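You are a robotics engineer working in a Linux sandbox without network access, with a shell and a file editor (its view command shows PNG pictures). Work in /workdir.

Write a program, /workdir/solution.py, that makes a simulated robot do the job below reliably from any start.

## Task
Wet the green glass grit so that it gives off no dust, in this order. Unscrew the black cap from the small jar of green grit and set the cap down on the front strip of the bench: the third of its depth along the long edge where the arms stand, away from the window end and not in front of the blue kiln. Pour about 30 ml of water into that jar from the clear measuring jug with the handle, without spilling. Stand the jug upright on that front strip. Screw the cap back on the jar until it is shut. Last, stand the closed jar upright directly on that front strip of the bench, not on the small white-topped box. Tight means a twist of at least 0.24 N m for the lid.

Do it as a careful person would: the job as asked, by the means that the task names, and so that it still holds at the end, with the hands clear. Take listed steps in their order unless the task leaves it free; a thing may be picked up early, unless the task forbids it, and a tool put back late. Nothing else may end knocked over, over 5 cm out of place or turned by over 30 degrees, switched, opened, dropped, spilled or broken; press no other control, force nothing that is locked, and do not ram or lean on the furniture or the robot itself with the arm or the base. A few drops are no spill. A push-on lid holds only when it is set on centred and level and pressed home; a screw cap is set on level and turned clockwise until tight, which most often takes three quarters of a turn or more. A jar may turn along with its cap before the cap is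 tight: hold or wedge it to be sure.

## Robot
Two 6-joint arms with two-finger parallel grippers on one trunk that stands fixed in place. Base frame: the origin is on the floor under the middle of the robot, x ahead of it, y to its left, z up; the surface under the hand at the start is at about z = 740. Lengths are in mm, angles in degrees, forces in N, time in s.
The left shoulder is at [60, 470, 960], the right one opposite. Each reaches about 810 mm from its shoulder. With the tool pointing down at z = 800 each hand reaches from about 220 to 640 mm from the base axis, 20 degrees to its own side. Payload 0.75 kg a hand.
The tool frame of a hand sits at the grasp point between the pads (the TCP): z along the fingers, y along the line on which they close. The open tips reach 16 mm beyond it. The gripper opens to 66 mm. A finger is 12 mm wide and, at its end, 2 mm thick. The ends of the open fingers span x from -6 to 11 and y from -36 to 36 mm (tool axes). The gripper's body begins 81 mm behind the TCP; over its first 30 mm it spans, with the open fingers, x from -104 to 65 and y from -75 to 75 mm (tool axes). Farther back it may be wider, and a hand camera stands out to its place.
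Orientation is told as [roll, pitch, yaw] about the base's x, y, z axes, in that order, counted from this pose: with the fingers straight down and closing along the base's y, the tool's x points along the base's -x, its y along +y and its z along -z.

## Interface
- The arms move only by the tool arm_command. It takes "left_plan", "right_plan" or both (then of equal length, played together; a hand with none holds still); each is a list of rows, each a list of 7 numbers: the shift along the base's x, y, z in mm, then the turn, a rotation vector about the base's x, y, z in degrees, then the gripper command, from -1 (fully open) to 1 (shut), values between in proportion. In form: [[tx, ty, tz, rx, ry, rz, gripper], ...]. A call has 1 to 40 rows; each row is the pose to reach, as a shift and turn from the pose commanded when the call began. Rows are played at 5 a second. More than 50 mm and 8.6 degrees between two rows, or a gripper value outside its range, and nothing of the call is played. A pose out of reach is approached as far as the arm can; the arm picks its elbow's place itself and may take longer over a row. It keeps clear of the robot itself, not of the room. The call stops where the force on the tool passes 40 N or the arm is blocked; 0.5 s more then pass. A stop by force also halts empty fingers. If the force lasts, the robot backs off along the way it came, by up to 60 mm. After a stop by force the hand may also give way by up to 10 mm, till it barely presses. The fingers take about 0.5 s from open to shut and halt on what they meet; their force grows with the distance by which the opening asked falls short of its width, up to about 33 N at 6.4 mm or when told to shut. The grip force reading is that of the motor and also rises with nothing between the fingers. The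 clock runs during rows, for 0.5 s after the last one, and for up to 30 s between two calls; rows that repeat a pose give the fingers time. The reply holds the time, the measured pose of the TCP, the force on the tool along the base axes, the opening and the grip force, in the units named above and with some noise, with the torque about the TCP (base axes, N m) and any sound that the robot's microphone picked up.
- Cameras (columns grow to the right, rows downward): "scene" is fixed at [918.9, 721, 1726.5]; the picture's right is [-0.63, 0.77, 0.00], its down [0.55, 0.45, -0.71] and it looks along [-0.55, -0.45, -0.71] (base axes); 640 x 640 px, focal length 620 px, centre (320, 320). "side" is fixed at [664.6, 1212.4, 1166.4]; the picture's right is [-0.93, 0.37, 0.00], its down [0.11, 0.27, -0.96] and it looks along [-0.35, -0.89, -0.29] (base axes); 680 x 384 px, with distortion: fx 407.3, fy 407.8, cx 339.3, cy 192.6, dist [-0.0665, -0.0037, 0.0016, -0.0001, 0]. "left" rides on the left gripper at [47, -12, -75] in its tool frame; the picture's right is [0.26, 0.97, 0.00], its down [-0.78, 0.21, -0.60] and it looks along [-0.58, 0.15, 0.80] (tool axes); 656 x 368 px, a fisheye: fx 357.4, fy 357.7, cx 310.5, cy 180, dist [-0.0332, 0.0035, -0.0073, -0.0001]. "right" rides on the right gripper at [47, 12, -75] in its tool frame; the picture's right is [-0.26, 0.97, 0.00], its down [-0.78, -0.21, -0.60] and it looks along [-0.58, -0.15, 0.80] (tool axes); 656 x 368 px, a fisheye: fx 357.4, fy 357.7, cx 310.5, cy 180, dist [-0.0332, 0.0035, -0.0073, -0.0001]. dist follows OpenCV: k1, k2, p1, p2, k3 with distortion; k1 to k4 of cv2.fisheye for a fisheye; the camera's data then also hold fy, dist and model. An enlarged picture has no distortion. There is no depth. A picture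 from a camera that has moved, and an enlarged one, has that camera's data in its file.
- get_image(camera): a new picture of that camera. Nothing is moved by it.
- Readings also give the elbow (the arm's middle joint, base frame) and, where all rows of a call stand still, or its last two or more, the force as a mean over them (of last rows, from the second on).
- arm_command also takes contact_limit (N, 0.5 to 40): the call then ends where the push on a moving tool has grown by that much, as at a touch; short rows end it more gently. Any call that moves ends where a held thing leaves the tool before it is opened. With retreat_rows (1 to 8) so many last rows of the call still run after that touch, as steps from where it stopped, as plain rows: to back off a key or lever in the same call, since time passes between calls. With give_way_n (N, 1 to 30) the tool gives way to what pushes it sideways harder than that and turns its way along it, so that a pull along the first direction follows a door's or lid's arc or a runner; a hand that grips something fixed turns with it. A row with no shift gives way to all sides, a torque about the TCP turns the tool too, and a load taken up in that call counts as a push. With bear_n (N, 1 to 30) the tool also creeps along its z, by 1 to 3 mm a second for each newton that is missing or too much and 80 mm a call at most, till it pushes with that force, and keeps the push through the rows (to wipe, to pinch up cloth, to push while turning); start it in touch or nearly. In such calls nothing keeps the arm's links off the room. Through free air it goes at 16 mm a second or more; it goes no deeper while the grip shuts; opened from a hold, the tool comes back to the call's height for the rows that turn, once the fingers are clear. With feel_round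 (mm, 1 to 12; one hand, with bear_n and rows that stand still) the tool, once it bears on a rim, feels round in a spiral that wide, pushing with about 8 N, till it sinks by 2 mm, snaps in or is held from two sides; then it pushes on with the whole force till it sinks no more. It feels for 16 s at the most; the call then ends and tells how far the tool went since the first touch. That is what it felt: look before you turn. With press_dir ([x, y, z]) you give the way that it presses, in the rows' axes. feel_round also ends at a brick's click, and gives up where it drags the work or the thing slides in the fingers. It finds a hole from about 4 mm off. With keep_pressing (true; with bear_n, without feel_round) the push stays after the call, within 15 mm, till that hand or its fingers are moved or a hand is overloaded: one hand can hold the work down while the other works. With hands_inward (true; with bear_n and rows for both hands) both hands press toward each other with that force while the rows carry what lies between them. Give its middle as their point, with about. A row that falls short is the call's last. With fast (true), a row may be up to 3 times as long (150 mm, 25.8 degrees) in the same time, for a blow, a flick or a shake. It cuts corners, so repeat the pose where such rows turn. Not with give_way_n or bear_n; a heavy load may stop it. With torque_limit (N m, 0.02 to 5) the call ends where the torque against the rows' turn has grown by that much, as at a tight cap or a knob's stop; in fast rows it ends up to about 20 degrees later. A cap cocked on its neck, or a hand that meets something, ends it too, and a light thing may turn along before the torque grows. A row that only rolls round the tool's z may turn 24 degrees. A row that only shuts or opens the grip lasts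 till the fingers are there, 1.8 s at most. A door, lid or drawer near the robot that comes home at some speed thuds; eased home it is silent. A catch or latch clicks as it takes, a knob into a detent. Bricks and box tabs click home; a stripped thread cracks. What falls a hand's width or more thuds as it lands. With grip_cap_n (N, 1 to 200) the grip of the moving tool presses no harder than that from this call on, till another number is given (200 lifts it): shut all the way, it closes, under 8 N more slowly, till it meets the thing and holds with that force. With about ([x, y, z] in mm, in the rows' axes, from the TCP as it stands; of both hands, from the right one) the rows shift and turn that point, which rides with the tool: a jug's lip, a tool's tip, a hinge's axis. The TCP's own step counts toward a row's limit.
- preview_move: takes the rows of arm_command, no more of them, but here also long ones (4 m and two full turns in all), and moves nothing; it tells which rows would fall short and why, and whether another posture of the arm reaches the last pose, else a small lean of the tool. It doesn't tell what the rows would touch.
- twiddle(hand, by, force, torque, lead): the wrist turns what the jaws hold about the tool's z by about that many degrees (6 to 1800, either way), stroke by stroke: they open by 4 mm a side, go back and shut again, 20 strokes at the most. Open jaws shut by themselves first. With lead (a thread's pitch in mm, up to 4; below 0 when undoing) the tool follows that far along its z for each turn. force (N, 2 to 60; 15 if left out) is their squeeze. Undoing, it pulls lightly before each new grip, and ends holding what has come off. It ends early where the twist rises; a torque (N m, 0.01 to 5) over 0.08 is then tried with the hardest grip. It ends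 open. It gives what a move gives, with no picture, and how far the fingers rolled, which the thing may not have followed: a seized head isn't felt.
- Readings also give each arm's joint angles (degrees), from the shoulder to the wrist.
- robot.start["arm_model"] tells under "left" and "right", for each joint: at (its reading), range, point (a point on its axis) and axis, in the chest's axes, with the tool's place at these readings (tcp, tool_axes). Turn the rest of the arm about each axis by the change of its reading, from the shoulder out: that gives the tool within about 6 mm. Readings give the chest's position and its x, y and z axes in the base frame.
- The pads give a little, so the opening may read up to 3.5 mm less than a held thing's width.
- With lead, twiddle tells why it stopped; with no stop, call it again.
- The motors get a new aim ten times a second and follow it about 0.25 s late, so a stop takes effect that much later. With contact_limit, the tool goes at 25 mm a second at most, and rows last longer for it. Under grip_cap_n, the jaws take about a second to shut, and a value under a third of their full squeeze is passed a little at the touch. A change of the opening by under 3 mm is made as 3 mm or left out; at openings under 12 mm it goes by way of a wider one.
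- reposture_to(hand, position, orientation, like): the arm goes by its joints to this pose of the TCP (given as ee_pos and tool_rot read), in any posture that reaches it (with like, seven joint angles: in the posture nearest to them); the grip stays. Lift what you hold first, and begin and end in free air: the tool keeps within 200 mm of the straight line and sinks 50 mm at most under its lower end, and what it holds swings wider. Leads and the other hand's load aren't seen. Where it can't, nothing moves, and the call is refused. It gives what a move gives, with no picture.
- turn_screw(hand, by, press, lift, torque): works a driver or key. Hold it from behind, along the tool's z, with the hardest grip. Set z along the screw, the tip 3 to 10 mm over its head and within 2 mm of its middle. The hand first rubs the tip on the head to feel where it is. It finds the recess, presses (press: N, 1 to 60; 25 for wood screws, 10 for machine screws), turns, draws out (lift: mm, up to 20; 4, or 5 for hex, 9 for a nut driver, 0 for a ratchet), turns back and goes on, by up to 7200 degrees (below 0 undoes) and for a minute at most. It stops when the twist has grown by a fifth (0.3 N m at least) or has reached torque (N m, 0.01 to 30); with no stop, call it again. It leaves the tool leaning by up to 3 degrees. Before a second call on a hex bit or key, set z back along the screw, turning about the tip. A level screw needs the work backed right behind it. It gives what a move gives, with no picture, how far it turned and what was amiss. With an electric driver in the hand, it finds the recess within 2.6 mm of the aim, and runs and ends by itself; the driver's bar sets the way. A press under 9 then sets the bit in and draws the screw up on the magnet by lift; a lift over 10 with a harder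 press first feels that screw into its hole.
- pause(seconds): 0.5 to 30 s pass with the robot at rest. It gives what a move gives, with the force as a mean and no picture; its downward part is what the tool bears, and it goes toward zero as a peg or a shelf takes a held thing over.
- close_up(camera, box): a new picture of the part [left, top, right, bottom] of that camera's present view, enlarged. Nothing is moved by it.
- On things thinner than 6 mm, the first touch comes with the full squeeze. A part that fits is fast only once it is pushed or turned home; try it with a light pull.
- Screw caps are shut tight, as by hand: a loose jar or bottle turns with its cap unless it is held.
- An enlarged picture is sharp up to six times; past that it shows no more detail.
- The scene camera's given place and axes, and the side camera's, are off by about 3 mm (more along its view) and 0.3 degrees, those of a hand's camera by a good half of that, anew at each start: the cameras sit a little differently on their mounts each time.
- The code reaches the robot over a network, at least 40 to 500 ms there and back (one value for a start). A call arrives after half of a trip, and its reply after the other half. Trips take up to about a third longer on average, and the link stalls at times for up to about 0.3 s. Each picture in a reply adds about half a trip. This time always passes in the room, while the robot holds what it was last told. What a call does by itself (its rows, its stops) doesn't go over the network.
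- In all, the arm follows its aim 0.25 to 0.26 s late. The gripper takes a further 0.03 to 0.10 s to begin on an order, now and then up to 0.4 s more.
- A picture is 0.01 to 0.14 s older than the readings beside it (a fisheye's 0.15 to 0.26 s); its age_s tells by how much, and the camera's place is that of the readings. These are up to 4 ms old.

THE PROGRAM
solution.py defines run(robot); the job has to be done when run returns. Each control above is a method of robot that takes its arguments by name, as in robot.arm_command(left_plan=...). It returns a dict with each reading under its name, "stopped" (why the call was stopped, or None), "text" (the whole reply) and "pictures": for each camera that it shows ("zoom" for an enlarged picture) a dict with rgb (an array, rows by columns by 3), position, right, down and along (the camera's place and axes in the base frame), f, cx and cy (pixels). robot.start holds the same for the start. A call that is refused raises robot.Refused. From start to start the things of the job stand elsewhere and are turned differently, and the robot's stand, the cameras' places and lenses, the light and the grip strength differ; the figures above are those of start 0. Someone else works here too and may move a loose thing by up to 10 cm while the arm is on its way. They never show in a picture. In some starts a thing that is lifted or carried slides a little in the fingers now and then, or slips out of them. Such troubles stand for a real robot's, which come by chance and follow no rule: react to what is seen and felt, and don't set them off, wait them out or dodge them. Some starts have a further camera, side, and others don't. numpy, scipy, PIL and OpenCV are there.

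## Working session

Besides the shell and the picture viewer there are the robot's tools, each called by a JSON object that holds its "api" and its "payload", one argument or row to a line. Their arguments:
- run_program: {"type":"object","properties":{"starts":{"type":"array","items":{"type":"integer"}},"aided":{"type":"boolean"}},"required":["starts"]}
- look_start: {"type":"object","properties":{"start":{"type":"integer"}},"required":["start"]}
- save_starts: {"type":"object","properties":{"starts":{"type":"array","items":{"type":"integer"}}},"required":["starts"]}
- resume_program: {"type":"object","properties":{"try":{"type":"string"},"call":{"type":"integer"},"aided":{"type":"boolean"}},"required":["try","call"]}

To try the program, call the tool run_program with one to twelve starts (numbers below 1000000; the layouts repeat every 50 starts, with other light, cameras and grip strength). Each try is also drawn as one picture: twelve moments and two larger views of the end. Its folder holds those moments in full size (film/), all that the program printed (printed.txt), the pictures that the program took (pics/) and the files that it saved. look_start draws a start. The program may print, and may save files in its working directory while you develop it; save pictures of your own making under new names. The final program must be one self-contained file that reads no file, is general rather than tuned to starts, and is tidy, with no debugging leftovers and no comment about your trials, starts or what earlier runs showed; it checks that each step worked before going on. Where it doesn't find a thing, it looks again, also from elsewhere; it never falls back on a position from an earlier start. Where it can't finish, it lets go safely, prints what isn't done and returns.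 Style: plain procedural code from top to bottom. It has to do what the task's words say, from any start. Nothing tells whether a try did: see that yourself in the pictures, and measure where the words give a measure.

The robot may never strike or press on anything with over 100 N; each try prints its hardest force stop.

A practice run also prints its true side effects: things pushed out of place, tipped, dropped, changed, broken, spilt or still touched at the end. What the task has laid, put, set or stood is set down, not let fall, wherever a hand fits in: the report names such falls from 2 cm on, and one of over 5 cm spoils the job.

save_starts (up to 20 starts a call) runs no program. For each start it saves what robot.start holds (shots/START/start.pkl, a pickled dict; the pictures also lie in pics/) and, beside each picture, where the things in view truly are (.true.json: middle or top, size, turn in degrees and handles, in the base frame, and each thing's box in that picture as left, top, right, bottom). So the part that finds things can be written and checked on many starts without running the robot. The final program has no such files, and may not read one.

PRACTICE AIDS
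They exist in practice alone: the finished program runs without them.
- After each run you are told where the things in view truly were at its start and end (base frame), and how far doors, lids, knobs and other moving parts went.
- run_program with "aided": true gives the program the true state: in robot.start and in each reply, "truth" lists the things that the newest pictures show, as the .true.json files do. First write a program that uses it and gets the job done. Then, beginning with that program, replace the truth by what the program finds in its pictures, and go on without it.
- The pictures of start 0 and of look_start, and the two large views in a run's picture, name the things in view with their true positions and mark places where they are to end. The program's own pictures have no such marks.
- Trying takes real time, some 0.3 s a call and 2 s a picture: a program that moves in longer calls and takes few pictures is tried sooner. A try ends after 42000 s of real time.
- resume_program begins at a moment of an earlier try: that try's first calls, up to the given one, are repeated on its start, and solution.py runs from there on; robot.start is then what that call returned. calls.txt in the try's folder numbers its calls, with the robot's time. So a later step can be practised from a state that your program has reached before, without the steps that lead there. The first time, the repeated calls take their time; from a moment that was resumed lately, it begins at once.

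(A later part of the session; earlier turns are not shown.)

```bash
cd /workdir; python3 -c "
import json,pickle
import numpy as np
for s in range(40):
    d=pickle.load(open(f'shots/{s}/start.pkl','rb'))
    t=json.load(open(f'shots/{s}/pics/000_scene.true.json'))
    T={x['name']:x for x in t['things']}
    def f(n):
        if n not in T: return 'none'
        x=T[n]; return str([int(v) for v in x.get('centre',x.get('top'))])+str([int(v) for v in x['size']])+' %d'%x['yaw']
    print(s,'jar',f('green frit jar'),'box',f('dark lens box'),'jug',f('measuring jug'),'strip',f('bench front strip'),'uv',f('ultraviolet hand lamp'), [k for k in T if k not in ['green frit jar','dark lens box','measuring jug','bench front strip','ultraviolet hand lamp','lid','ultraviolet lamp slider']])
for s in range(40):
    d=pickle.load(open(f'shots/{s}/start.pkl','rb'))
    print(s,d['left_ee_pos'],d['right_ee_pos'],d['chest position'],d['chest axes'][0],{c:(np.round(p['position']).tolist(),p['f'],p['rgb'].shape[:2]) for c,p in d['pictures'].items()})
"
```

```text
0 jar [380, -100, 842][52, 52, 73] -90 box [380, -100, 773][170, 110, 66] -90 jug [354, 216, 812][173, 120, 145] -63 strip [400, 200, 740][1100, 240] -90 uv [555, 23, 754][115, 30, 30] -90 []
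1 jar [430, -150, 842][52, 52, 73] -90 box [430, -150, 773][170, 110, 66] -90 jug [413, 212, 812][173, 120, 145] -5 strip [450, 150, 740][1100, 240] -90 uv none []
2 jar [380, -150, 842][52, 52, 73] -90 box [380, -150, 773][170, 110, 66] -90 jug [416, 160, 812][173, 120, 145] 103 strip [400, 150, 740][1100, 240] -90 uv [555, -27, 754][115, 30, 30] -90 ['quench jar']
3 jar [430, -200, 842][52, 52, 73] -90 box [430, -200, 773][170, 110, 66] -90 jug [468, 162, 812][173, 120, 145] 1 strip [450, 100, 740][1100, 240] -90 uv none ['quench jar', 'scrap glass tin']
4 jar [430, -200, 842][52, 52, 73] -90 box [430, -200, 773][170, 110, 66] -90 jug [463, -17, 812][173, 120, 145] 9 strip [450, 100, 740][1100, 240] -90 uv none []
5 jar [330, -150, 842][52, 52, 73] -90 box [330, -150, 773][170, 110, 66] -90 jug [340, 66, 812][173, 120, 145] 116 strip [350, 150, 740][1100, 240] -90 uv [505, -27, 754][115, 30, 30] -90 ['quench jar', 'scrap glass tin', 'coral frit jar', 'coral rod end', 'white rod end', 'lighter button', 'cobalt frit jar']
6 jar [380, -150, 842][52, 52, 73] -90 box [380, -150, 773][170, 110, 66] -90 jug [438, 218, 812][173, 120, 145] 86 strip [400, 150, 740][1100, 240] -90 uv [555, -27, 754][115, 30, 30] -90 []
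7 jar [430, -100, 842][52, 52, 73] -90 box [430, -100, 773][170, 110, 66] -90 jug [388, 182, 812][173, 120, 145] 4 strip [450, 200, 740][1100, 240] -90 uv none []
8 jar [380, -100, 842][52, 52, 73] -90 box [380, -100, 773][170, 110, 66] -90 jug [419, 231, 812][173, 120, 145] -172 strip [400, 200, 740][1100, 240] -90 uv [555, 23, 754][115, 30, 30] -90 []
9 jar [380, -150, 842][52, 52, 73] -90 box [380, -150, 773][170, 110, 66] -90 jug [433, 142, 812][173, 120, 145] -103 strip [400, 150, 740][1100, 240] -90 uv [555, -27, 754][115, 30, 30] -90 ['quench jar', 'coral frit jar']
10 jar [380, -100, 842][52, 52, 73] -90 box [380, -100, 773][170, 110, 66] -90 jug [381, 150, 812][173, 120, 145] 134 strip [400, 200, 740][1100, 240] -90 uv [555, 23, 754][115, 30, 30] -90 ['lighter button', 'spark lighter']
11 jar [380, -200, 842][52, 52, 73] -90 box [380, -200, 773][170, 110, 66] -90 jug [370, 185, 812][173, 120, 145] 159 strip [400, 100, 740][1100, 240] -90 uv [555, -77, 754][115, 30, 30] -90 ['lighter button']
12 jar [380, -100, 842][52, 52, 73] -90 box [380, -100, 773][170, 110, 66] -90 jug [390, 233, 812][173, 120, 145] 154 strip [400, 200, 740][1100, 240] -90 uv [555, 23, 754][115, 30, 30] -90 []
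13 jar [330, -100, 842][52, 52, 73] -90 box [330, -100, 773][170, 110, 66] -90 jug [357, 220, 812][173, 120, 145] 147 strip [350, 200, 740][1100, 240] -90 uv [505, 23, 754][115, 30, 30] -90 ['lighter button', 'spark lighter', 'glass mashing tweezers', 'tweezer arm']
14 jar [380, -150, 842][52, 52, 73] -90 box [380, -150, 773][170, 110, 66] -90 jug [422, 109, 812][173, 120, 145] -178 strip [400, 150, 740][1100, 240] -90 uv [555, -27, 754][115, 30, 30] -90 ['quench jar']
15 jar [380, -150, 842][52, 52, 73] -90 box [380, -150, 773][170, 110, 66] -90 jug [421, 56, 812][173, 120, 145] 174 strip [400, 150, 740][1100, 240] -90 uv none []
16 jar [380, -100, 842][52, 52, 73] -90 box [380, -100, 773][170, 110, 66] -90 jug [362, 244, 812][173, 120, 145] 152 strip [400, 200, 740][1100, 240] -90 uv [555, 23, 754][115, 30, 30] -90 ['lighter button', 'spark lighter']
17 jar [330, -100, 842][52, 52, 73] -90 box [330, -100, 773][170, 110, 66] -90 jug [288, 130, 812][173, 120, 145] 73 strip [350, 200, 740][1100, 240] -90 uv [505, 23, 754][115, 30, 30] -90 ['quench jar', 'lighter button', 'coral frit jar']
18 jar [380, -150, 842][52, 52, 73] -90 box [380, -150, 773][170, 110, 66] -90 jug [413, 114, 812][173, 120, 145] -119 strip [400, 150, 740][1100, 240] -90 uv [555, -27, 754][115, 30, 30] -90 ['quench jar', 'coral frit jar']
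19 jar [380, -150, 842][52, 52, 73] -90 box [380, -150, 773][170, 110, 66] -90 jug [374, 237, 812][173, 120, 145] 64 strip [400, 150, 740][1100, 240] -90 uv [555, -27, 754][115, 30, 30] -90 []
20 jar [380, -200, 842][52, 52, 73] -90 box [380, -200, 773][170, 110, 66] -90 jug [367, 46, 812][173, 120, 145] -64 strip [400, 100, 740][1100, 240] -90 uv [555, -77, 754][115, 30, 30] -90 ['quench jar', 'scrap glass tin', 'sea green rod end', 'coral rod end', 'coral frit jar', 'white rod end', 'cobalt frit jar']
21 jar [430, -150, 842][52, 52, 73] -90 box [430, -150, 773][170, 110, 66] -90 jug [422, 82, 812][173, 120, 145] -43 strip [450, 150, 740][1100, 240] -90 uv none []
22 jar [430, -150, 842][52, 52, 73] -90 box [430, -150, 773][170, 110, 66] -90 jug [427, 234, 812][173, 120, 145] 136 strip [450, 150, 740][1100, 240] -90 uv none []
23 jar [380, -150, 842][52, 52, 73] -90 box [380, -150, 773][170, 110, 66] -90 jug [394, 127, 812][173, 120, 145] 121 strip [400, 150, 740][1100, 240] -90 uv [555, -27, 754][115, 30, 30] -90 ['quench jar']
24 jar [330, -150, 842][52, 52, 73] -90 box [330, -150, 773][170, 110, 66] -90 jug [371, 223, 812][173, 120, 145] -23 strip [350, 150, 740][1100, 240] -90 uv [505, -27, 754][115, 30, 30] -90 ['lighter button', 'quench jar', 'spark lighter', 'coral frit jar']
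25 jar [430, -200, 842][52, 52, 73] -90 box [430, -200, 773][170, 110, 66] -90 jug [459, 2, 812][173, 120, 145] -102 strip [450, 100, 740][1100, 240] -90 uv [605, -77, 754][115, 30, 30] -90 []
26 jar [330, -150, 842][52, 52, 73] -90 box [330, -150, 773][170, 110, 66] -90 jug [335, 214, 812][173, 120, 145] -129 strip [350, 150, 740][1100, 240] -90 uv [505, -27, 754][115, 30, 30] -90 ['quench jar', 'scrap glass tin', 'cobalt rod end', 'coral frit jar', 'sea green rod end', 'coral rod end', 'white rod end']
27 jar [380, -150, 842][52, 52, 73] -90 box [380, -150, 773][170, 110, 66] -90 jug [381, 192, 812][173, 120, 145] -79 strip [400, 150, 740][1100, 240] -90 uv [555, -27, 754][115, 30, 30] -90 ['quench jar']
28 jar [380, -200, 842][52, 52, 73] -90 box [380, -200, 773][170, 110, 66] -90 jug [399, 134, 812][173, 120, 145] 1 strip [400, 100, 740][1100, 240] -90 uv [555, -77, 754][115, 30, 30] -90 ['lighter button']
29 jar [330, -200, 842][52, 52, 73] -90 box [330, -200, 773][170, 110, 66] -90 jug [335, 60, 812][173, 120, 145] -107 strip [350, 100, 740][1100, 240] -90 uv none ['quench jar', 'scrap glass tin', 'cobalt rod end', 'sea green rod end', 'coral rod end', 'white rod end', 'coral frit jar', 'kiln door']
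30 jar [430, -150, 842][52, 52, 73] -90 box [430, -150, 773][170, 110, 66] -90 jug [421, 63, 812][173, 120, 145] -72 strip [450, 150, 740][1100, 240] -90 uv none []
31 jar [330, -200, 842][52, 52, 73] -90 box [330, -200, 773][170, 110, 66] -90 jug [318, 41, 812][173, 120, 145] -99 strip [350, 100, 740][1100, 240] -90 uv [505, -77, 754][115, 30, 30] -90 ['lighter button', 'spark lighter', 'glass mashing tweezers', 'quench jar', 'tweezer arm']
32 jar [430, -150, 842][52, 52, 73] -90 box [430, -150, 773][170, 110, 66] -90 jug [411, 117, 812][173, 120, 145] 38 strip [450, 150, 740][1100, 240] -90 uv none []
33 jar [330, -150, 842][52, 52, 73] -90 box [330, -150, 773][170, 110, 66] -90 jug [301, 81, 812][173, 120, 145] -25 strip [350, 150, 740][1100, 240] -90 uv [505, -27, 754][115, 30, 30] -90 ['lighter button']
34 jar [380, -150, 842][52, 52, 73] -90 box [380, -150, 773][170, 110, 66] -90 jug [433, 250, 812][173, 120, 145] 62 strip [400, 150, 740][1100, 240] -90 uv [555, -27, 754][115, 30, 30] -90 ['quench jar', 'coral frit jar']
35 jar [380, -200, 842][52, 52, 73] -90 box [380, -200, 773][170, 110, 66] -90 jug [371, 130, 812][173, 120, 145] 105 strip [400, 100, 740][1100, 240] -90 uv [555, -77, 754][115, 30, 30] -90 ['quench jar', 'coral frit jar', 'scrap glass tin', 'lighter button', 'cobalt frit jar']
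36 jar [330, -150, 842][52, 52, 73] -90 box [330, -150, 773][170, 110, 66] -90 jug [321, 222, 812][173, 120, 145] -157 strip [350, 150, 740][1100, 240] -90 uv [505, -27, 754][115, 30, 30] -90 ['lighter button', 'spark lighter']
37 jar [430, -150, 842][52, 52, 73] -90 box [430, -150, 773][170, 110, 66] -90 jug [471, 234, 812][173, 120, 145] 54 strip [450, 150, 740][1100, 240] -90 uv none []
38 jar [380, -100, 842][52, 52, 73] -90 box [380, -100, 773][170, 110, 66] -90 jug [438, 170, 812][173, 120, 145] -4 strip [400, 200, 740][1100, 240] -90 uv [555, 23, 754][115, 30, 30] -90 []
39 jar [430, -150, 842][52, 52, 73] -90 box [430, -150, 773][170, 110, 66] -90 jug [407, 88, 812][173, 120, 145] 1 strip [450, 150, 740][1100, 240] -90 uv none []
0 [270.7, 105.3, 1085.7] [269.6, -107.0, 1086.4] [0.2, 0.1, 960.0] [1.0, -0.0002, 0.0] {'scene': ([919.0, 721.0, 1726.0], 619.6, (640, 640)), 'right': ([223.0, -94.0, 1163.0], 357.4, (368, 656)), 'left': ([224.0, 92.0, 1161.0], 357.4, (368, 656)), 'side': ([665.0, 1212.0, 1166.0], 407.3, (384, 680))}
1 [268.4, 111.1, 1110.0] [260.9, -126.5, 1086.8] [0.0, 0.3, 959.9] [1.0, -0.0002, 0.0] {'scene': ([408.0, -502.0, 1848.0], 639.9, (640, 640)), 'right': ([214.0, -114.0, 1164.0], 357.4, (368, 656)), 'left': ([221.0, 98.0, 1186.0], 357.4, (368, 656)), 'side': ([740.0, -804.0, 1345.0], 362.0, (384, 680))}
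2 [277.9, 84.5, 1085.0] [310.4, -171.3, 1086.5] [-0.0, 0.1, 960.1] [1.0, 0.0, 0.0] {'scene': ([1571.0, 955.0, 2062.0], 879.2, (640, 640)), 'right': ([264.0, -159.0, 1164.0], 357.4, (368, 656)), 'left': ([231.0, 71.0, 1160.0], 357.4, (368, 656)), 'side': ([653.0, 247.0, 2013.0], 488.8, (384, 680))}
3 [287.6, 39.3, 1084.9] [372.1, -300.3, 1087.4] [-0.1, -0.0, 960.2] [1.0, -0.0002, 0.0] {'scene': ([85.0, 830.0, 1730.0], 529.4, (640, 640)), 'right': ([326.0, -288.0, 1164.0], 357.4, (368, 656)), 'left': ([241.0, 26.0, 1160.0], 357.4, (368, 656)), 'side': ([1422.0, 95.0, 1265.0], 488.8, (384, 680))}
4 [288.5, 26.9, 1084.5] [292.1, -200.8, 1141.3] [0.1, 0.0, 959.9] [1.0, 0.0, 0.0] {'scene': ([-335.0, -528.0, 1504.0], 617.8, (640, 640)), 'right': ([245.0, -187.0, 1219.0], 357.4, (368, 656)), 'left': ([242.0, 14.0, 1160.0], 357.4, (368, 656)), 'side': ([956.0, 966.0, 1280.0], 418.0, (384, 680))}
5 [283.3, 64.0, 1085.8] [341.0, -242.5, 1086.8] [-0.1, -0.0, 960.0] [1.0, 0.0, 0.0] {'scene': ([1085.0, 466.0, 1631.0], 603.5, (640, 640)), 'right': ([294.0, -230.0, 1164.0], 357.4, (368, 656)), 'left': ([236.0, 51.0, 1161.0], 357.4, (368, 656)), 'side': ([756.0, 1021.0, 1414.0], 382.9, (384, 680))}
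6 [280.1, 75.4, 1085.0] [299.9, -189.2, 1133.9] [-0.1, 0.0, 959.9] [1.0, -0.0002, 0.0] {'scene': ([851.0, 484.0, 1871.0], 599.9, (640, 640)), 'right': ([253.0, -177.0, 1211.0], 357.4, (368, 656)), 'left': ([233.0, 62.0, 1161.0], 357.4, (368, 656)), 'side': ([519.0, -887.0, 1231.0], 356.6, (384, 680))}
7 [270.7, 104.6, 1085.9] [264.6, -118.8, 1086.6] [0.1, 0.1, 960.0] [1.0, 0.0, 0.0] {'scene': ([-80.0, 1082.0, 2019.0], 737.5, (640, 640)), 'right': ([218.0, -106.0, 1163.0], 357.4, (368, 656)), 'left': ([224.0, 91.0, 1162.0], 357.4, (368, 656)), 'side': ([759.0, -749.0, 1339.0], 361.9, (384, 680))}
8 [264.4, 120.3, 1085.5] [276.4, -87.1, 1085.4] [0.1, -0.0, 960.0] [1.0, -0.0002, 0.0] {'scene': ([506.0, 902.0, 1790.0], 545.4, (640, 640)), 'right': ([230.0, -75.0, 1163.0], 357.4, (368, 656)), 'left': ([217.0, 107.0, 1161.0], 357.4, (368, 656)), 'side': ([350.0, -871.0, 1143.0], 369.3, (384, 680))}
9 [277.1, 87.6, 1086.0] [317.9, -156.5, 1085.7] [-0.0, 0.1, 959.9] [1.0, 0.0, 0.0] {'scene': ([682.0, 807.0, 1769.0], 603.4, (640, 640)), 'right': ([271.0, -143.0, 1163.0], 357.4, (368, 656)), 'left': ([230.0, 75.0, 1161.0], 357.4, (368, 656)), 'side': ([-368.0, -566.0, 1409.0], 488.8, (384, 680))}
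10 [310.7, 169.8, 1086.7] [278.9, -84.2, 1121.6] [0.1, -0.0, 960.1] [1.0, 0.0, 0.0] {'scene': ([916.0, 627.0, 1786.0], 600.9, (640, 640)), 'right': ([232.0, -71.0, 1199.0], 357.4, (368, 656)), 'left': ([264.0, 157.0, 1162.0], 357.4, (368, 656)), 'side': ([611.0, 1539.0, 1409.0], 488.8, (384, 680))}
11 [288.1, 32.8, 1084.6] [309.7, -171.4, 1086.5] [-0.1, -0.1, 960.1] [1.0, -0.0002, 0.0] {'scene': ([1548.0, 372.0, 1683.0], 844.2, (640, 640)), 'right': ([264.0, -158.0, 1164.0], 357.4, (368, 656)), 'left': ([242.0, 20.0, 1160.0], 357.4, (368, 656)), 'side': ([1158.0, 691.0, 1348.0], 488.8, (384, 680))}
12 [270.0, 107.4, 1085.6] [279.2, -77.8, 1085.8] [-0.1, 0.2, 959.8] [1.0, 0.0, 0.0] {'scene': ([136.0, 862.0, 1821.0], 522.9, (640, 640)), 'right': ([233.0, -65.0, 1163.0], 357.4, (368, 656)), 'left': ([223.0, 94.0, 1161.0], 357.4, (368, 656)), 'side': ([292.0, -856.0, 1221.0], 372.9, (384, 680))}
13 [308.3, 174.6, 1086.5] [269.7, -107.5, 1115.0] [-0.1, 0.1, 959.9] [1.0, -0.0002, 0.0] {'scene': ([1092.0, 830.0, 1980.0], 783.2, (640, 640)), 'right': ([223.0, -95.0, 1192.0], 357.4, (368, 656)), 'left': ([261.0, 162.0, 1162.0], 357.4, (368, 656)), 'side': ([1262.0, 26.0, 1396.0], 488.8, (384, 680))}
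14 [279.0, 78.9, 1114.0] [299.4, -189.6, 1087.2] [-0.0, 0.1, 960.0] [1.0, -0.0002, 0.0] {'scene': ([654.0, 947.0, 1640.0], 585.4, (640, 640)), 'right': ([252.0, -177.0, 1164.0], 357.4, (368, 656)), 'left': ([232.0, 66.0, 1190.0], 357.4, (368, 656)), 'side': ([252.0, 1193.0, 1267.0], 394.6, (384, 680))}
15 [283.5, 62.0, 1106.9] [298.3, -190.8, 1112.9] [0.0, 0.0, 960.0] [1.0, 0.0, 0.0] {'scene': ([1402.0, 278.0, 1923.0], 699.8, (640, 640)), 'right': ([251.0, -178.0, 1190.0], 357.4, (368, 656)), 'left': ([237.0, 49.0, 1182.0], 357.4, (368, 656)), 'side': ([922.0, 1391.0, 1382.0], 488.8, (384, 680))}
16 [309.5, 172.3, 1087.0] [269.8, -106.1, 1085.8] [0.1, 0.0, 960.1] [1.0, 0.0, 0.0] {'scene': ([1540.0, -54.0, 1703.0], 737.4, (640, 640)), 'right': ([223.0, -93.0, 1163.0], 357.4, (368, 656)), 'left': ([263.0, 159.0, 1163.0], 357.4, (368, 656)), 'side': ([630.0, -819.0, 1188.0], 353.7, (384, 680))}
17 [263.5, 121.8, 1086.2] [268.5, -108.8, 1086.4] [-0.1, 0.1, 960.1] [1.0, -0.0002, 0.0] {'scene': ([1433.0, 296.0, 1824.0], 856.4, (640, 640)), 'right': ([222.0, -96.0, 1164.0], 357.4, (368, 656)), 'left': ([217.0, 109.0, 1162.0], 357.4, (368, 656)), 'side': ([562.0, 1161.0, 1393.0], 358.7, (384, 680))}
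18 [270.9, 105.0, 1125.2] [311.9, -166.2, 1086.5] [0.1, -0.1, 960.1] [1.0, 0.0, 0.0] {'scene': ([1189.0, 261.0, 1629.0], 641.6, (640, 640)), 'right': ([266.0, -154.0, 1164.0], 357.4, (368, 656)), 'left': ([224.0, 92.0, 1201.0], 357.4, (368, 656)), 'side': ([-5.0, 1150.0, 1239.0], 417.6, (384, 680))}
19 [279.1, 80.5, 1085.2] [303.6, -182.4, 1123.8] [0.1, -0.0, 959.9] [1.0, 0.0, 0.0] {'scene': ([858.0, 695.0, 1754.0], 653.2, (640, 640)), 'right': ([257.0, -170.0, 1201.0], 357.4, (368, 656)), 'left': ([232.0, 67.0, 1161.0], 357.4, (368, 656)), 'side': ([890.0, -698.0, 1353.0], 488.8, (384, 680))}
20 [285.1, 54.9, 1084.8] [397.6, -319.8, 1086.9] [-0.0, -0.1, 960.1] [1.0, -0.0002, 0.0] {'scene': ([539.0, 1004.0, 1542.0], 562.7, (640, 640)), 'right': ([351.0, -307.0, 1165.0], 357.4, (368, 656)), 'left': ([238.0, 42.0, 1160.0], 357.4, (368, 656)), 'side': ([1187.0, 714.0, 1220.0], 488.8, (384, 680))}
21 [284.7, 57.0, 1085.6] [291.5, -201.5, 1127.3] [-0.2, -0.0, 960.0] [1.0, -0.0002, 0.0] {'scene': ([184.0, 846.0, 1793.0], 522.5, (640, 640)), 'right': ([245.0, -188.0, 1205.0], 357.4, (368, 656)), 'left': ([238.0, 43.0, 1161.0], 357.4, (368, 656)), 'side': ([1310.0, -185.0, 1417.0], 470.0, (384, 680))}
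22 [277.4, 86.2, 1085.4] [268.9, -108.3, 1086.1] [-0.0, -0.0, 960.0] [1.0, -0.0002, 0.0] {'scene': ([1084.0, 354.0, 1779.0], 553.9, (640, 640)), 'right': ([222.0, -95.0, 1163.0], 357.4, (368, 656)), 'left': ([231.0, 73.0, 1161.0], 357.4, (368, 656)), 'side': ([1595.0, -327.0, 1566.0], 488.8, (384, 680))}
23 [271.2, 104.3, 1085.4] [306.6, -177.3, 1086.8] [-0.2, 0.1, 959.9] [1.0, -0.0002, 0.0] {'scene': ([748.0, -565.0, 1681.0], 745.5, (640, 640)), 'right': ([260.0, -164.0, 1164.0], 357.4, (368, 656)), 'left': ([224.0, 91.0, 1161.0], 357.4, (368, 656)), 'side': ([567.0, 1174.0, 1243.0], 380.0, (384, 680))}
24 [272.0, 100.0, 1086.1] [306.9, -175.7, 1116.0] [-0.1, 0.0, 960.2] [1.0, -0.0002, 0.0] {'scene': ([1465.0, 826.0, 2206.0], 879.2, (640, 640)), 'right': ([260.0, -162.0, 1193.0], 357.4, (368, 656)), 'left': ([226.0, 87.0, 1162.0], 357.4, (368, 656)), 'side': ([1298.0, 212.0, 1338.0], 488.8, (384, 680))}
25 [283.8, 62.3, 1085.0] [344.6, -236.9, 1086.8] [-0.0, -0.1, 960.0] [1.0, 0.0, 0.0] {'scene': ([974.0, 592.0, 1742.0], 612.8, (640, 640)), 'right': ([298.0, -224.0, 1164.0], 357.4, (368, 656)), 'left': ([237.0, 49.0, 1161.0], 357.4, (368, 656)), 'side': ([564.0, 1143.0, 1206.0], 384.8, (384, 680))}
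26 [282.8, 64.7, 1086.2] [350.7, -228.4, 1086.9] [-0.0, -0.0, 960.0] [1.0, 0.0, 0.0] {'scene': ([1387.0, -200.0, 1819.0], 879.2, (640, 640)), 'right': ([304.0, -216.0, 1164.0], 357.4, (368, 656)), 'left': ([236.0, 52.0, 1162.0], 357.4, (368, 656)), 'side': ([500.0, -841.0, 1361.0], 381.6, (384, 680))}
27 [267.5, 114.0, 1121.7] [304.1, -182.1, 1086.2] [-0.1, -0.1, 960.2] [1.0, 0.0, 0.0] {'scene': ([1141.0, 480.0, 1616.0], 634.1, (640, 640)), 'right': ([258.0, -169.0, 1163.0], 357.4, (368, 656)), 'left': ([221.0, 101.0, 1197.0], 357.4, (368, 656)), 'side': ([932.0, -686.0, 1310.0], 488.8, (384, 680))}
28 [287.2, 42.5, 1085.1] [307.5, -175.9, 1124.8] [0.1, 0.1, 960.0] [1.0, -0.0002, 0.0] {'scene': ([240.0, 872.0, 1739.0], 564.2, (640, 640)), 'right': ([261.0, -163.0, 1202.0], 357.4, (368, 656)), 'left': ([241.0, 29.0, 1161.0], 357.4, (368, 656)), 'side': ([1222.0, -447.0, 1251.0], 423.7, (384, 680))}
29 [287.2, 41.8, 1085.4] [394.2, -339.2, 1087.2] [0.0, 0.0, 959.9] [1.0, -0.0002, 0.0] {'scene': ([347.0, 831.0, 1781.0], 529.3, (640, 640)), 'right': ([348.0, -326.0, 1165.0], 357.4, (368, 656)), 'left': ([240.0, 28.0, 1161.0], 357.4, (368, 656)), 'side': ([514.0, 169.0, 2039.0], 488.8, (384, 680))}
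30 [272.3, 101.3, 1086.0] [296.0, -195.1, 1123.3] [0.1, -0.1, 959.9] [1.0, -0.0002, 0.0] {'scene': ([1354.0, 692.0, 1880.0], 868.7, (640, 640)), 'right': ([250.0, -182.0, 1201.0], 357.4, (368, 656)), 'left': ([225.0, 88.0, 1161.0], 357.4, (368, 656)), 'side': ([527.0, 1181.0, 1279.0], 366.1, (384, 680))}
31 [285.4, 53.8, 1085.3] [311.1, -280.5, 1133.8] [-0.1, 0.2, 959.9] [1.0, 0.0, 0.0] {'scene': ([765.0, 770.0, 1683.0], 665.3, (640, 640)), 'right': ([264.0, -268.0, 1211.0], 357.4, (368, 656)), 'left': ([239.0, 40.0, 1161.0], 357.4, (368, 656)), 'side': ([1243.0, -260.0, 1320.0], 465.2, (384, 680))}
32 [269.1, 107.6, 1115.0] [266.0, -115.0, 1087.2] [-0.0, -0.0, 960.0] [1.0, -0.0002, 0.0] {'scene': ([-309.0, -490.0, 1529.0], 850.7, (640, 640)), 'right': ([219.0, -102.0, 1164.0], 357.4, (368, 656)), 'left': ([223.0, 95.0, 1191.0], 357.4, (368, 656)), 'side': ([852.0, -763.0, 1320.0], 488.8, (384, 680))}
33 [286.3, 48.8, 1085.0] [256.8, -133.9, 1134.9] [-0.0, 0.0, 960.1] [1.0, 0.0, 0.0] {'scene': ([761.0, 721.0, 1767.0], 672.5, (640, 640)), 'right': ([210.0, -121.0, 1212.0], 357.4, (368, 656)), 'left': ([239.0, 35.0, 1160.0], 357.4, (368, 656)), 'side': ([943.0, 1389.0, 1253.0], 488.8, (384, 680))}
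34 [273.5, 97.2, 1085.7] [314.3, -163.7, 1086.6] [0.1, 0.1, 960.0] [1.0, -0.0002, 0.0] {'scene': ([1745.0, 457.0, 2106.0], 879.2, (640, 640)), 'right': ([267.0, -150.0, 1164.0], 357.4, (368, 656)), 'left': ([227.0, 84.0, 1161.0], 357.4, (368, 656)), 'side': ([544.0, -836.0, 1375.0], 366.7, (384, 680))}
35 [288.9, 28.0, 1084.8] [346.3, -234.6, 1086.9] [-0.2, 0.0, 959.8] [1.0, 0.0, 0.0] {'scene': ([493.0, 779.0, 1812.0], 543.8, (640, 640)), 'right': ([298.0, -222.0, 1163.0], 357.4, (368, 656)), 'left': ([242.0, 15.0, 1160.0], 357.4, (368, 656)), 'side': ([1638.0, -435.0, 1206.0], 488.8, (384, 680))}
36 [269.6, 107.6, 1086.1] [267.6, -112.6, 1116.9] [0.0, 0.1, 960.2] [1.0, -0.0002, 0.0] {'scene': ([1011.0, 624.0, 1624.0], 669.8, (640, 640)), 'right': ([220.0, -99.0, 1193.0], 357.4, (368, 656)), 'left': ([223.0, 95.0, 1162.0], 357.4, (368, 656)), 'side': ([1057.0, -555.0, 1239.0], 488.8, (384, 680))}
37 [269.7, 107.4, 1086.6] [266.7, -113.4, 1085.9] [0.0, 0.0, 959.9] [1.0, 0.0, 0.0] {'scene': ([807.0, 955.0, 1566.0], 625.5, (640, 640)), 'right': ([220.0, -101.0, 1163.0], 357.4, (368, 656)), 'left': ([223.0, 94.0, 1162.0], 357.4, (368, 656)), 'side': ([336.0, -898.0, 1258.0], 375.6, (384, 680))}
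38 [274.4, 95.4, 1085.9] [273.2, -98.8, 1086.4] [-0.1, 0.1, 960.0] [1.0, -0.0002, 0.0] {'scene': ([519.0, -502.0, 1786.0], 658.4, (640, 640)), 'right': ([226.0, -85.0, 1163.0], 357.4, (368, 656)), 'left': ([228.0, 82.0, 1161.0], 357.4, (368, 656)), 'side': ([578.0, 1193.0, 1334.0], 364.3, (384, 680))}
39 [277.3, 84.7, 1084.9] [266.4, -115.3, 1086.3] [0.0, 0.3, 960.1] [1.0, -0.0002, 0.0] {'scene': ([1013.0, 702.0, 1665.0], 608.6, (640, 640)), 'right': ([220.0, -102.0, 1163.0], 357.4, (368, 656)), 'left': ([230.0, 71.0, 1161.0], 357.4, (368, 656)), 'side': ([718.0, -1214.0, 1258.0], 488.8, (384, 680))}
```

```bash
cd /workdir; mkdir -p view; python3 -c "
import cv2, numpy as np
for k in range(4):
    ims=[cv2.imread(f'shots/{s}/pics/000_scene.png') for s in range(k*9,k*9+9)]
    ims=[cv2.resize(i,(640,640)) for i in ims]
    cv2.imwrite(f'view/scene{k}.png',np.vstack([np.hstack(ims[r*3:r*3+3]) for r in range(3)]))
"
```

```text
(no output)
```

View /workdir/view/scene0.png

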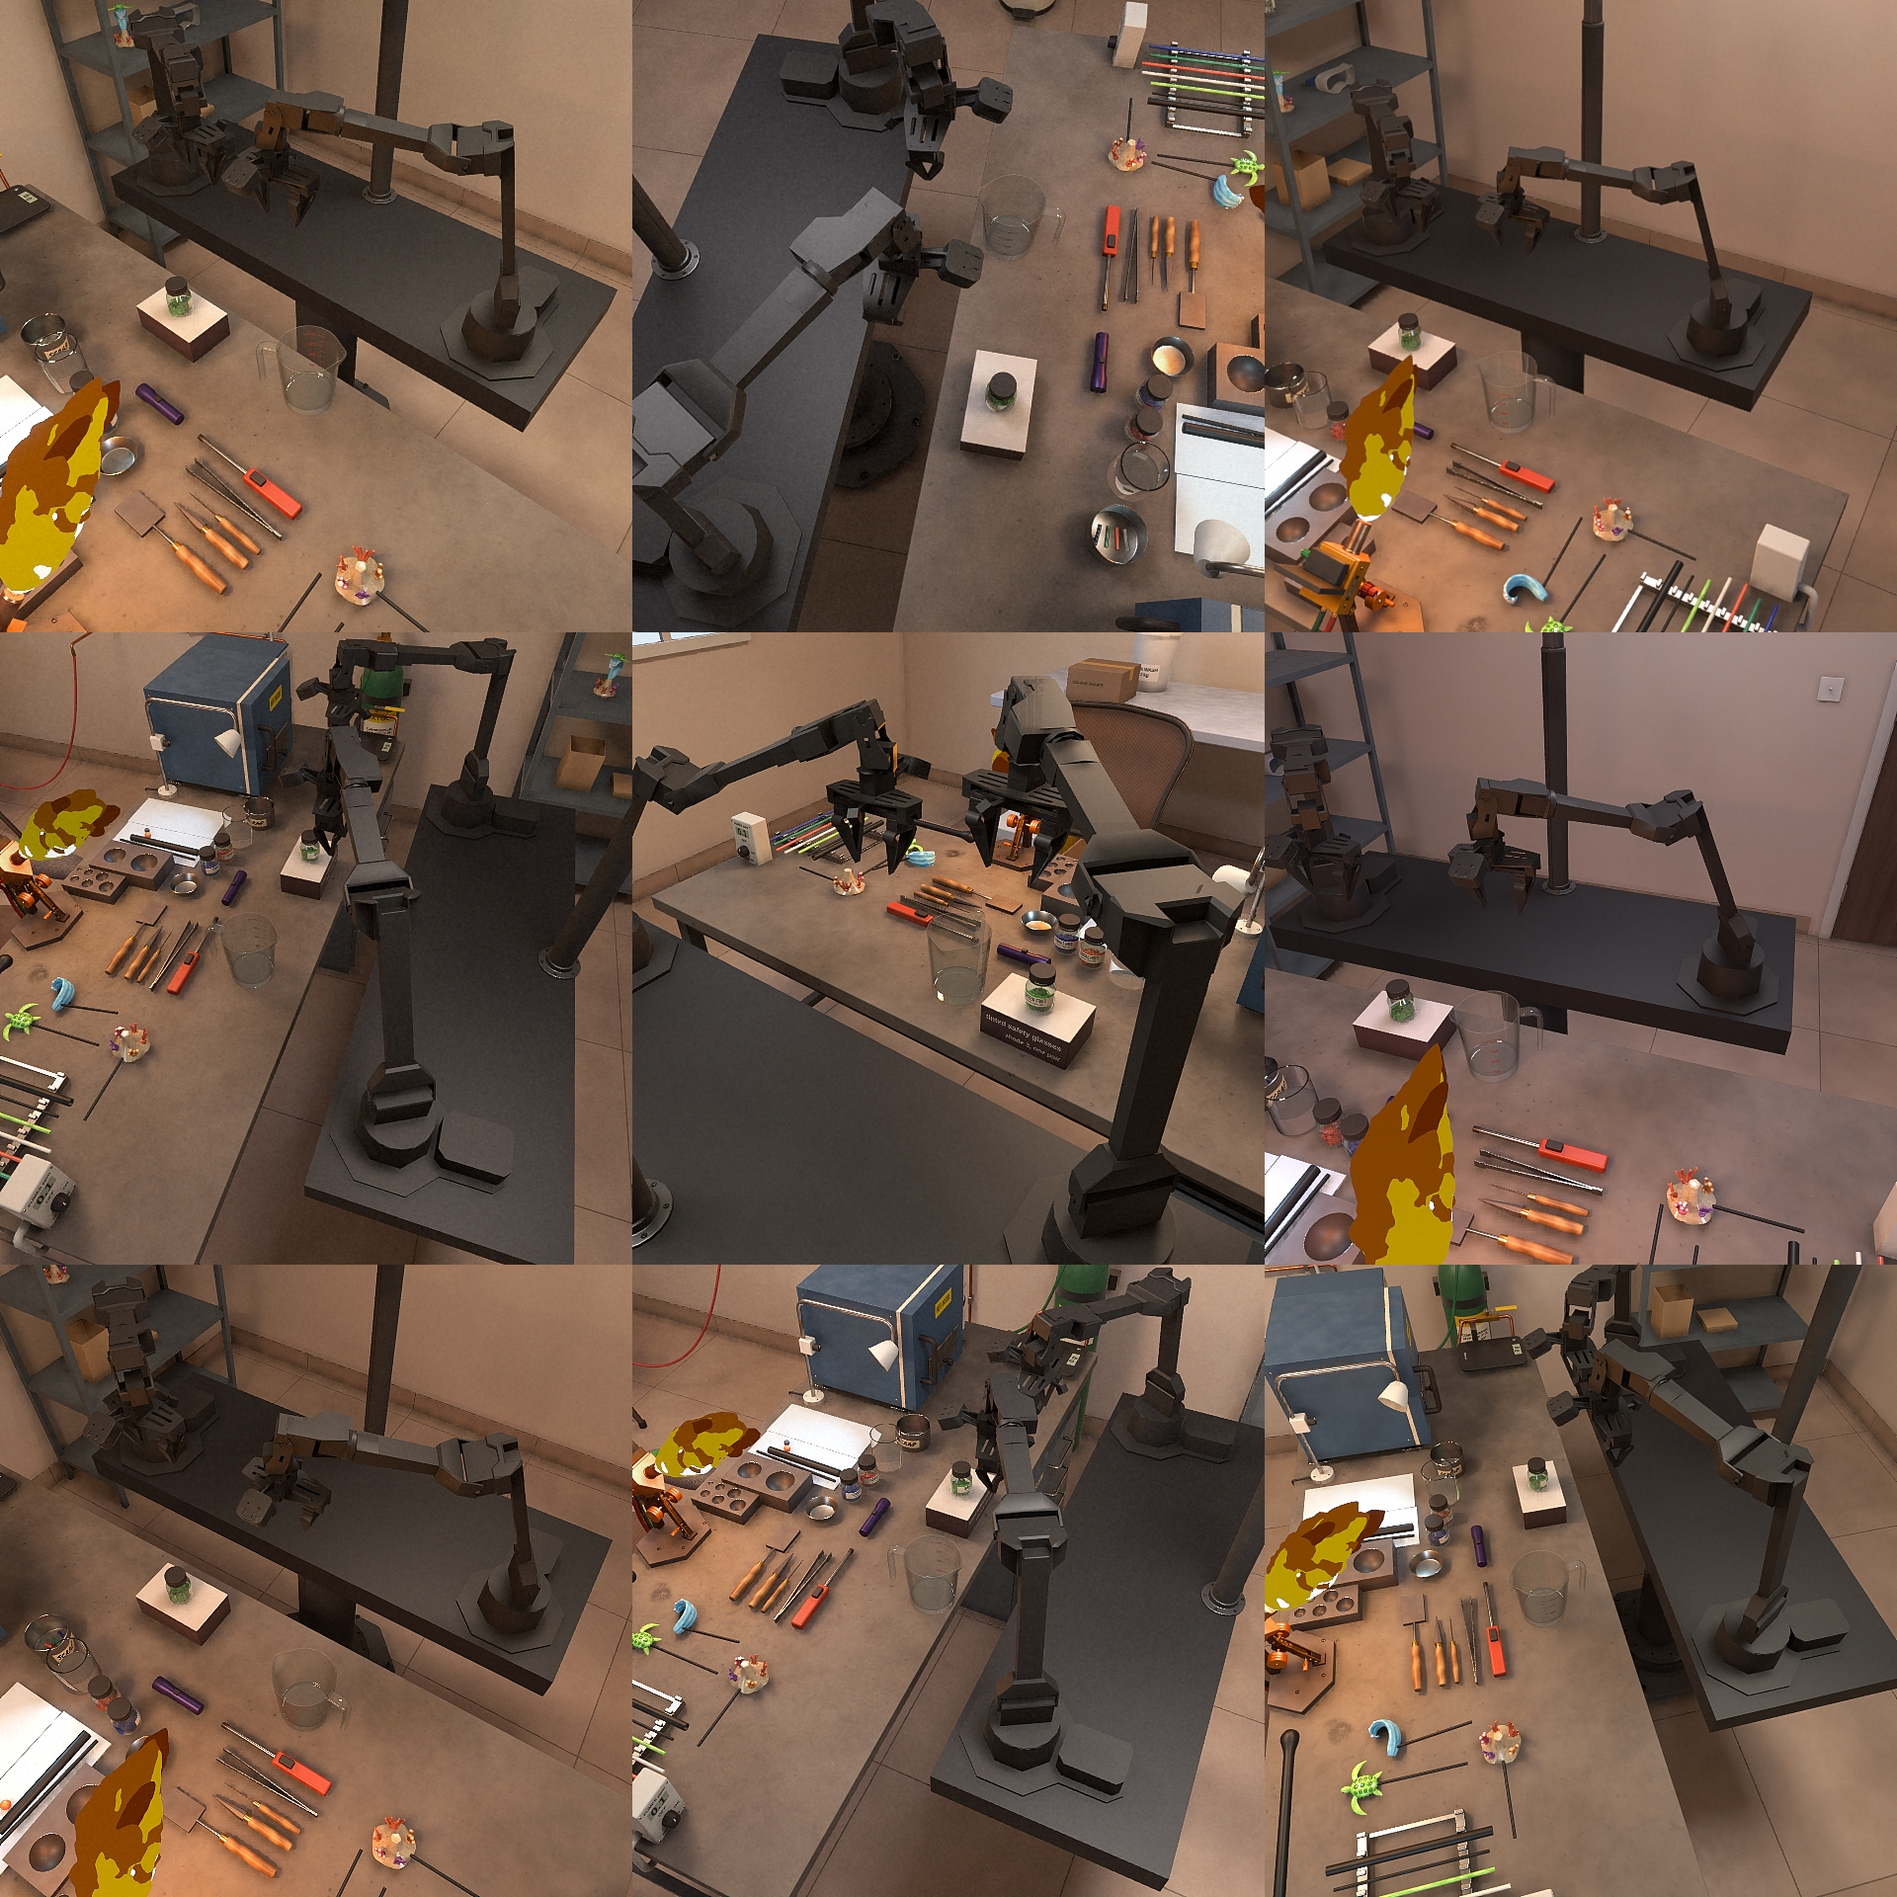

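```bash
cd /workdir; cat > solution.py <<'EOF'
import numpy as np, os, sys, time
def proj(p,P):
    d=np.array(P)-p['position']
    x,y,z=d@p['right'],d@p['down'],d@p['along']
    return p['cx']+p['f']*x/z, p['cy']+p['f']*y/z
def run(robot):
    print(os.getcwd(), os.listdir('.'), sys.version, os.cpu_count())
    print([m for m in dir(robot) if not m.startswith('_')])
    s=robot.start
    print(s['truth'])
    T={t['name']:t for t in (s['truth']['things'] if isinstance(s['truth'],dict) else s['truth'])}
    for n,h in (('green frit jar',30),('measuring jug',60)):
        u,v=proj(s['pictures']['scene'],T[n]['centre'])
        r=robot.close_up(camera='scene',box=[u-h,v-h,u+h,v+h])
        print(r['text']); print({k:(v if k!='rgb' else v.shape) for k,v in r['pictures']['zoom'].items()}); print(r.keys())
    r=robot.close_up(camera='left',box=[310,30,500,200]); print({k:(v if k!='rgb' else v.shape) for k,v in r['pictures']['zoom'].items()})
    r=robot.close_up(camera='right',box=[310,70,400,160]); print({k:(v if k!='rgb' else v.shape) for k,v in r['pictures']['zoom'].items()})
    r=robot.close_up(camera='side',box=[245,150,350,245]); print({k:(v if k!='rgb' else v.shape) for k,v in r['pictures']['zoom'].items()})
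    r=robot.arm_command(left_plan=[[0,0,10,0,0,0,-1]]*2)
    print(r['text'],r.keys(),r['pictures'].keys())
    r=robot.preview_move(left_plan=[[100,100,-200,0,-60,0,-1]])
    print(r['text'],r.keys())
    r=robot.pause(seconds=1)
    print(r['text'],r.keys())
    r=robot.get_image(camera='left')
    print(r['text'],r.keys())
EOF
```

```text
(no output)
```

{"api": "run_program", "payload": {
  "starts": [0],
  "aided": true
}}

```text
start 0: the program ran to its end; ended at 4 s after 9 calls; force stops 0; side effects: none; picture: runs/003_start0/film.png
truly, at the start (base frame, mm): green frit jar middle [380.0, -100.0, 842.0], turned -90.0 degrees; lid middle [380.0, -100.0, 876.0], turned -90.0 degrees; bench front strip top [400.0, 200.0, 740.0], turned -90.0 degrees; measuring jug middle [354.0, 216.0, 812.0], turned -63.0 degrees; dark lens box middle [380.0, -100.0, 773.0], turned -90.0 degrees; ultraviolet lamp slider middle [555.0, 21.0, 769.0], slid to -0.0 (shut 0.0, open 8.0); ultraviolet hand lamp middle [555.0, 23.0, 754.0], turned -90.0 degrees
truly, at the end (base frame, mm): green frit jar middle [380.0, -100.0, 842.0], turned -90.0 degrees; lid middle [380.0, -100.0, 876.0], turned -90.0 degrees; bench front strip top [400.0, 200.0, 740.0], turned -90.0 degrees; measuring jug middle [354.0, 216.0, 812.0], turned -63.0 degrees; dark lens box middle [380.0, -100.0, 773.0], turned -90.0 degrees; ultraviolet lamp slider middle [555.0, 21.0, 769.0], slid to -0.0 (shut 0.0, open 8.0)
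truly, parts that move: ultraviolet lamp slider slides from 0 (shut) to 8 (open) mm: -0 at the start, -0 to -0 on the way, -0 at the end
1096.4]
left_tool_rot: [0.7, 0.3, 0.0]
left_wrist_force: [-8.7, 16.0, -11.1]
left_wrist_torque: [-0.38, -0.13, -0.02]
left_opening: 66.1
left_grip_force: 0.0
left_joint angles: [60.0, 13.5, 0.0, 65.3, -0.1, 102.0, 59.9]
left_elbow: [124.0, 358.8, 1237.9]
right_ee_pos: [269.6, -107.0, 1086.4]
right_tool_rot: [-0.5, 0.1, 0.0]
right_wrist_force: [0.0, -1.5, -1.3]
right_wrist_torque: [0.04, -0.19, -0.04]
right_opening: 66.1
right_grip_force: 0.0
right_joint angles: [60.1, 12.8, 0.0, 68.2, -0.1, 99.5, 60.0]
right_elbow: [121.9, -362.1, 1238.9]
left joints allow a turn about the tool's z of: [230.0, -110.0]
chest position: [0.2, 0.1, 960.0]
chest axes: [[1.0, 0.0, 0.0], [0.0, 1.0, 0.0], [0.0, 0.0, 1.0]] dict_keys(['stopped', 'text', 't', 'left_ee_pos', 'left_tool_rot', 'left_wrist_force', 'left_wrist_torque', 'left_opening', 'left_grip_force', 'left_joint angles', 'left_elbow', 'right_ee_pos', 'right_tool_rot', 'right_wrist_force', 'right_wrist_torque', 'right_opening', 'right_grip_force', 'right_joint angles', 'right_elbow', "left joints allow a turn about the tool's z of", 'chest position', 'chest axes', 'truth', 'pictures']) dict_keys([])
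every row is in reach dict_keys(['stopped', 'text', 'every row is in reach', 'truth', 'pictures'])
t: 3.7
left_ee_pos: [270.1, 106.9, 1096.8]
left_tool_rot: [0.7, 0.3, 0.0]
left_wrist_force: [-8.0, 13.8, -9.7]
left_mean force: [-8.41, 14.87, -10.79]
left_wrist_torque: [-0.33, -0.08, -0.02]
left_opening: 66.1
left_grip_force: 0.0
left_joint angles: [60.0, 13.5, 0.0, 65.2, -0.1, 102.0, 59.9]
left_elbow: [124.0, 358.8, 1237.9]
right_ee_pos: [269.5, -106.9, 1086.5]
right_tool_rot: [-0.5, 0.1, 0.0]
right_wrist_force: [-0.3, -2.2, -0.5]
right_mean force: [-0.79, -1.32, -1.31]
right_wrist_torque: [0.05, -0.13, -0.06]
right_opening: 66.1
right_grip_force: 0.1
right_joint angles: [60.1, 12.8, 0.0, 68.2, -0.1, 99.5, 60.0]
right_elbow: [121.9, -362.1, 1238.9]
chest position: [0.2, 0.1, 960.0]
chest axes: [[1.0, 0.0, 0.0], [0.0, 1.0, 0.0], [0.0, 0.0, 1.0]] dict_keys(['stopped', 'text', 't', 'left_ee_pos', 'left_tool_rot', 'left_wrist_force', 'left_mean force', 'left_wrist_torque', 'left_opening', 'left_grip_force', 'left_joint angles', 'left_elbow', 'right_ee_pos', 'right_tool_rot', 'right_wrist_force', 'right_mean force', 'right_wrist_torque', 'right_opening', 'right_grip_force', 'right_joint angles', 'right_elbow', 'chest position', 'chest axes', 'truth', 'pictures'])
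taken dict_keys(['stopped', 'text', 'taken', 'truth', 'pictures'])
```

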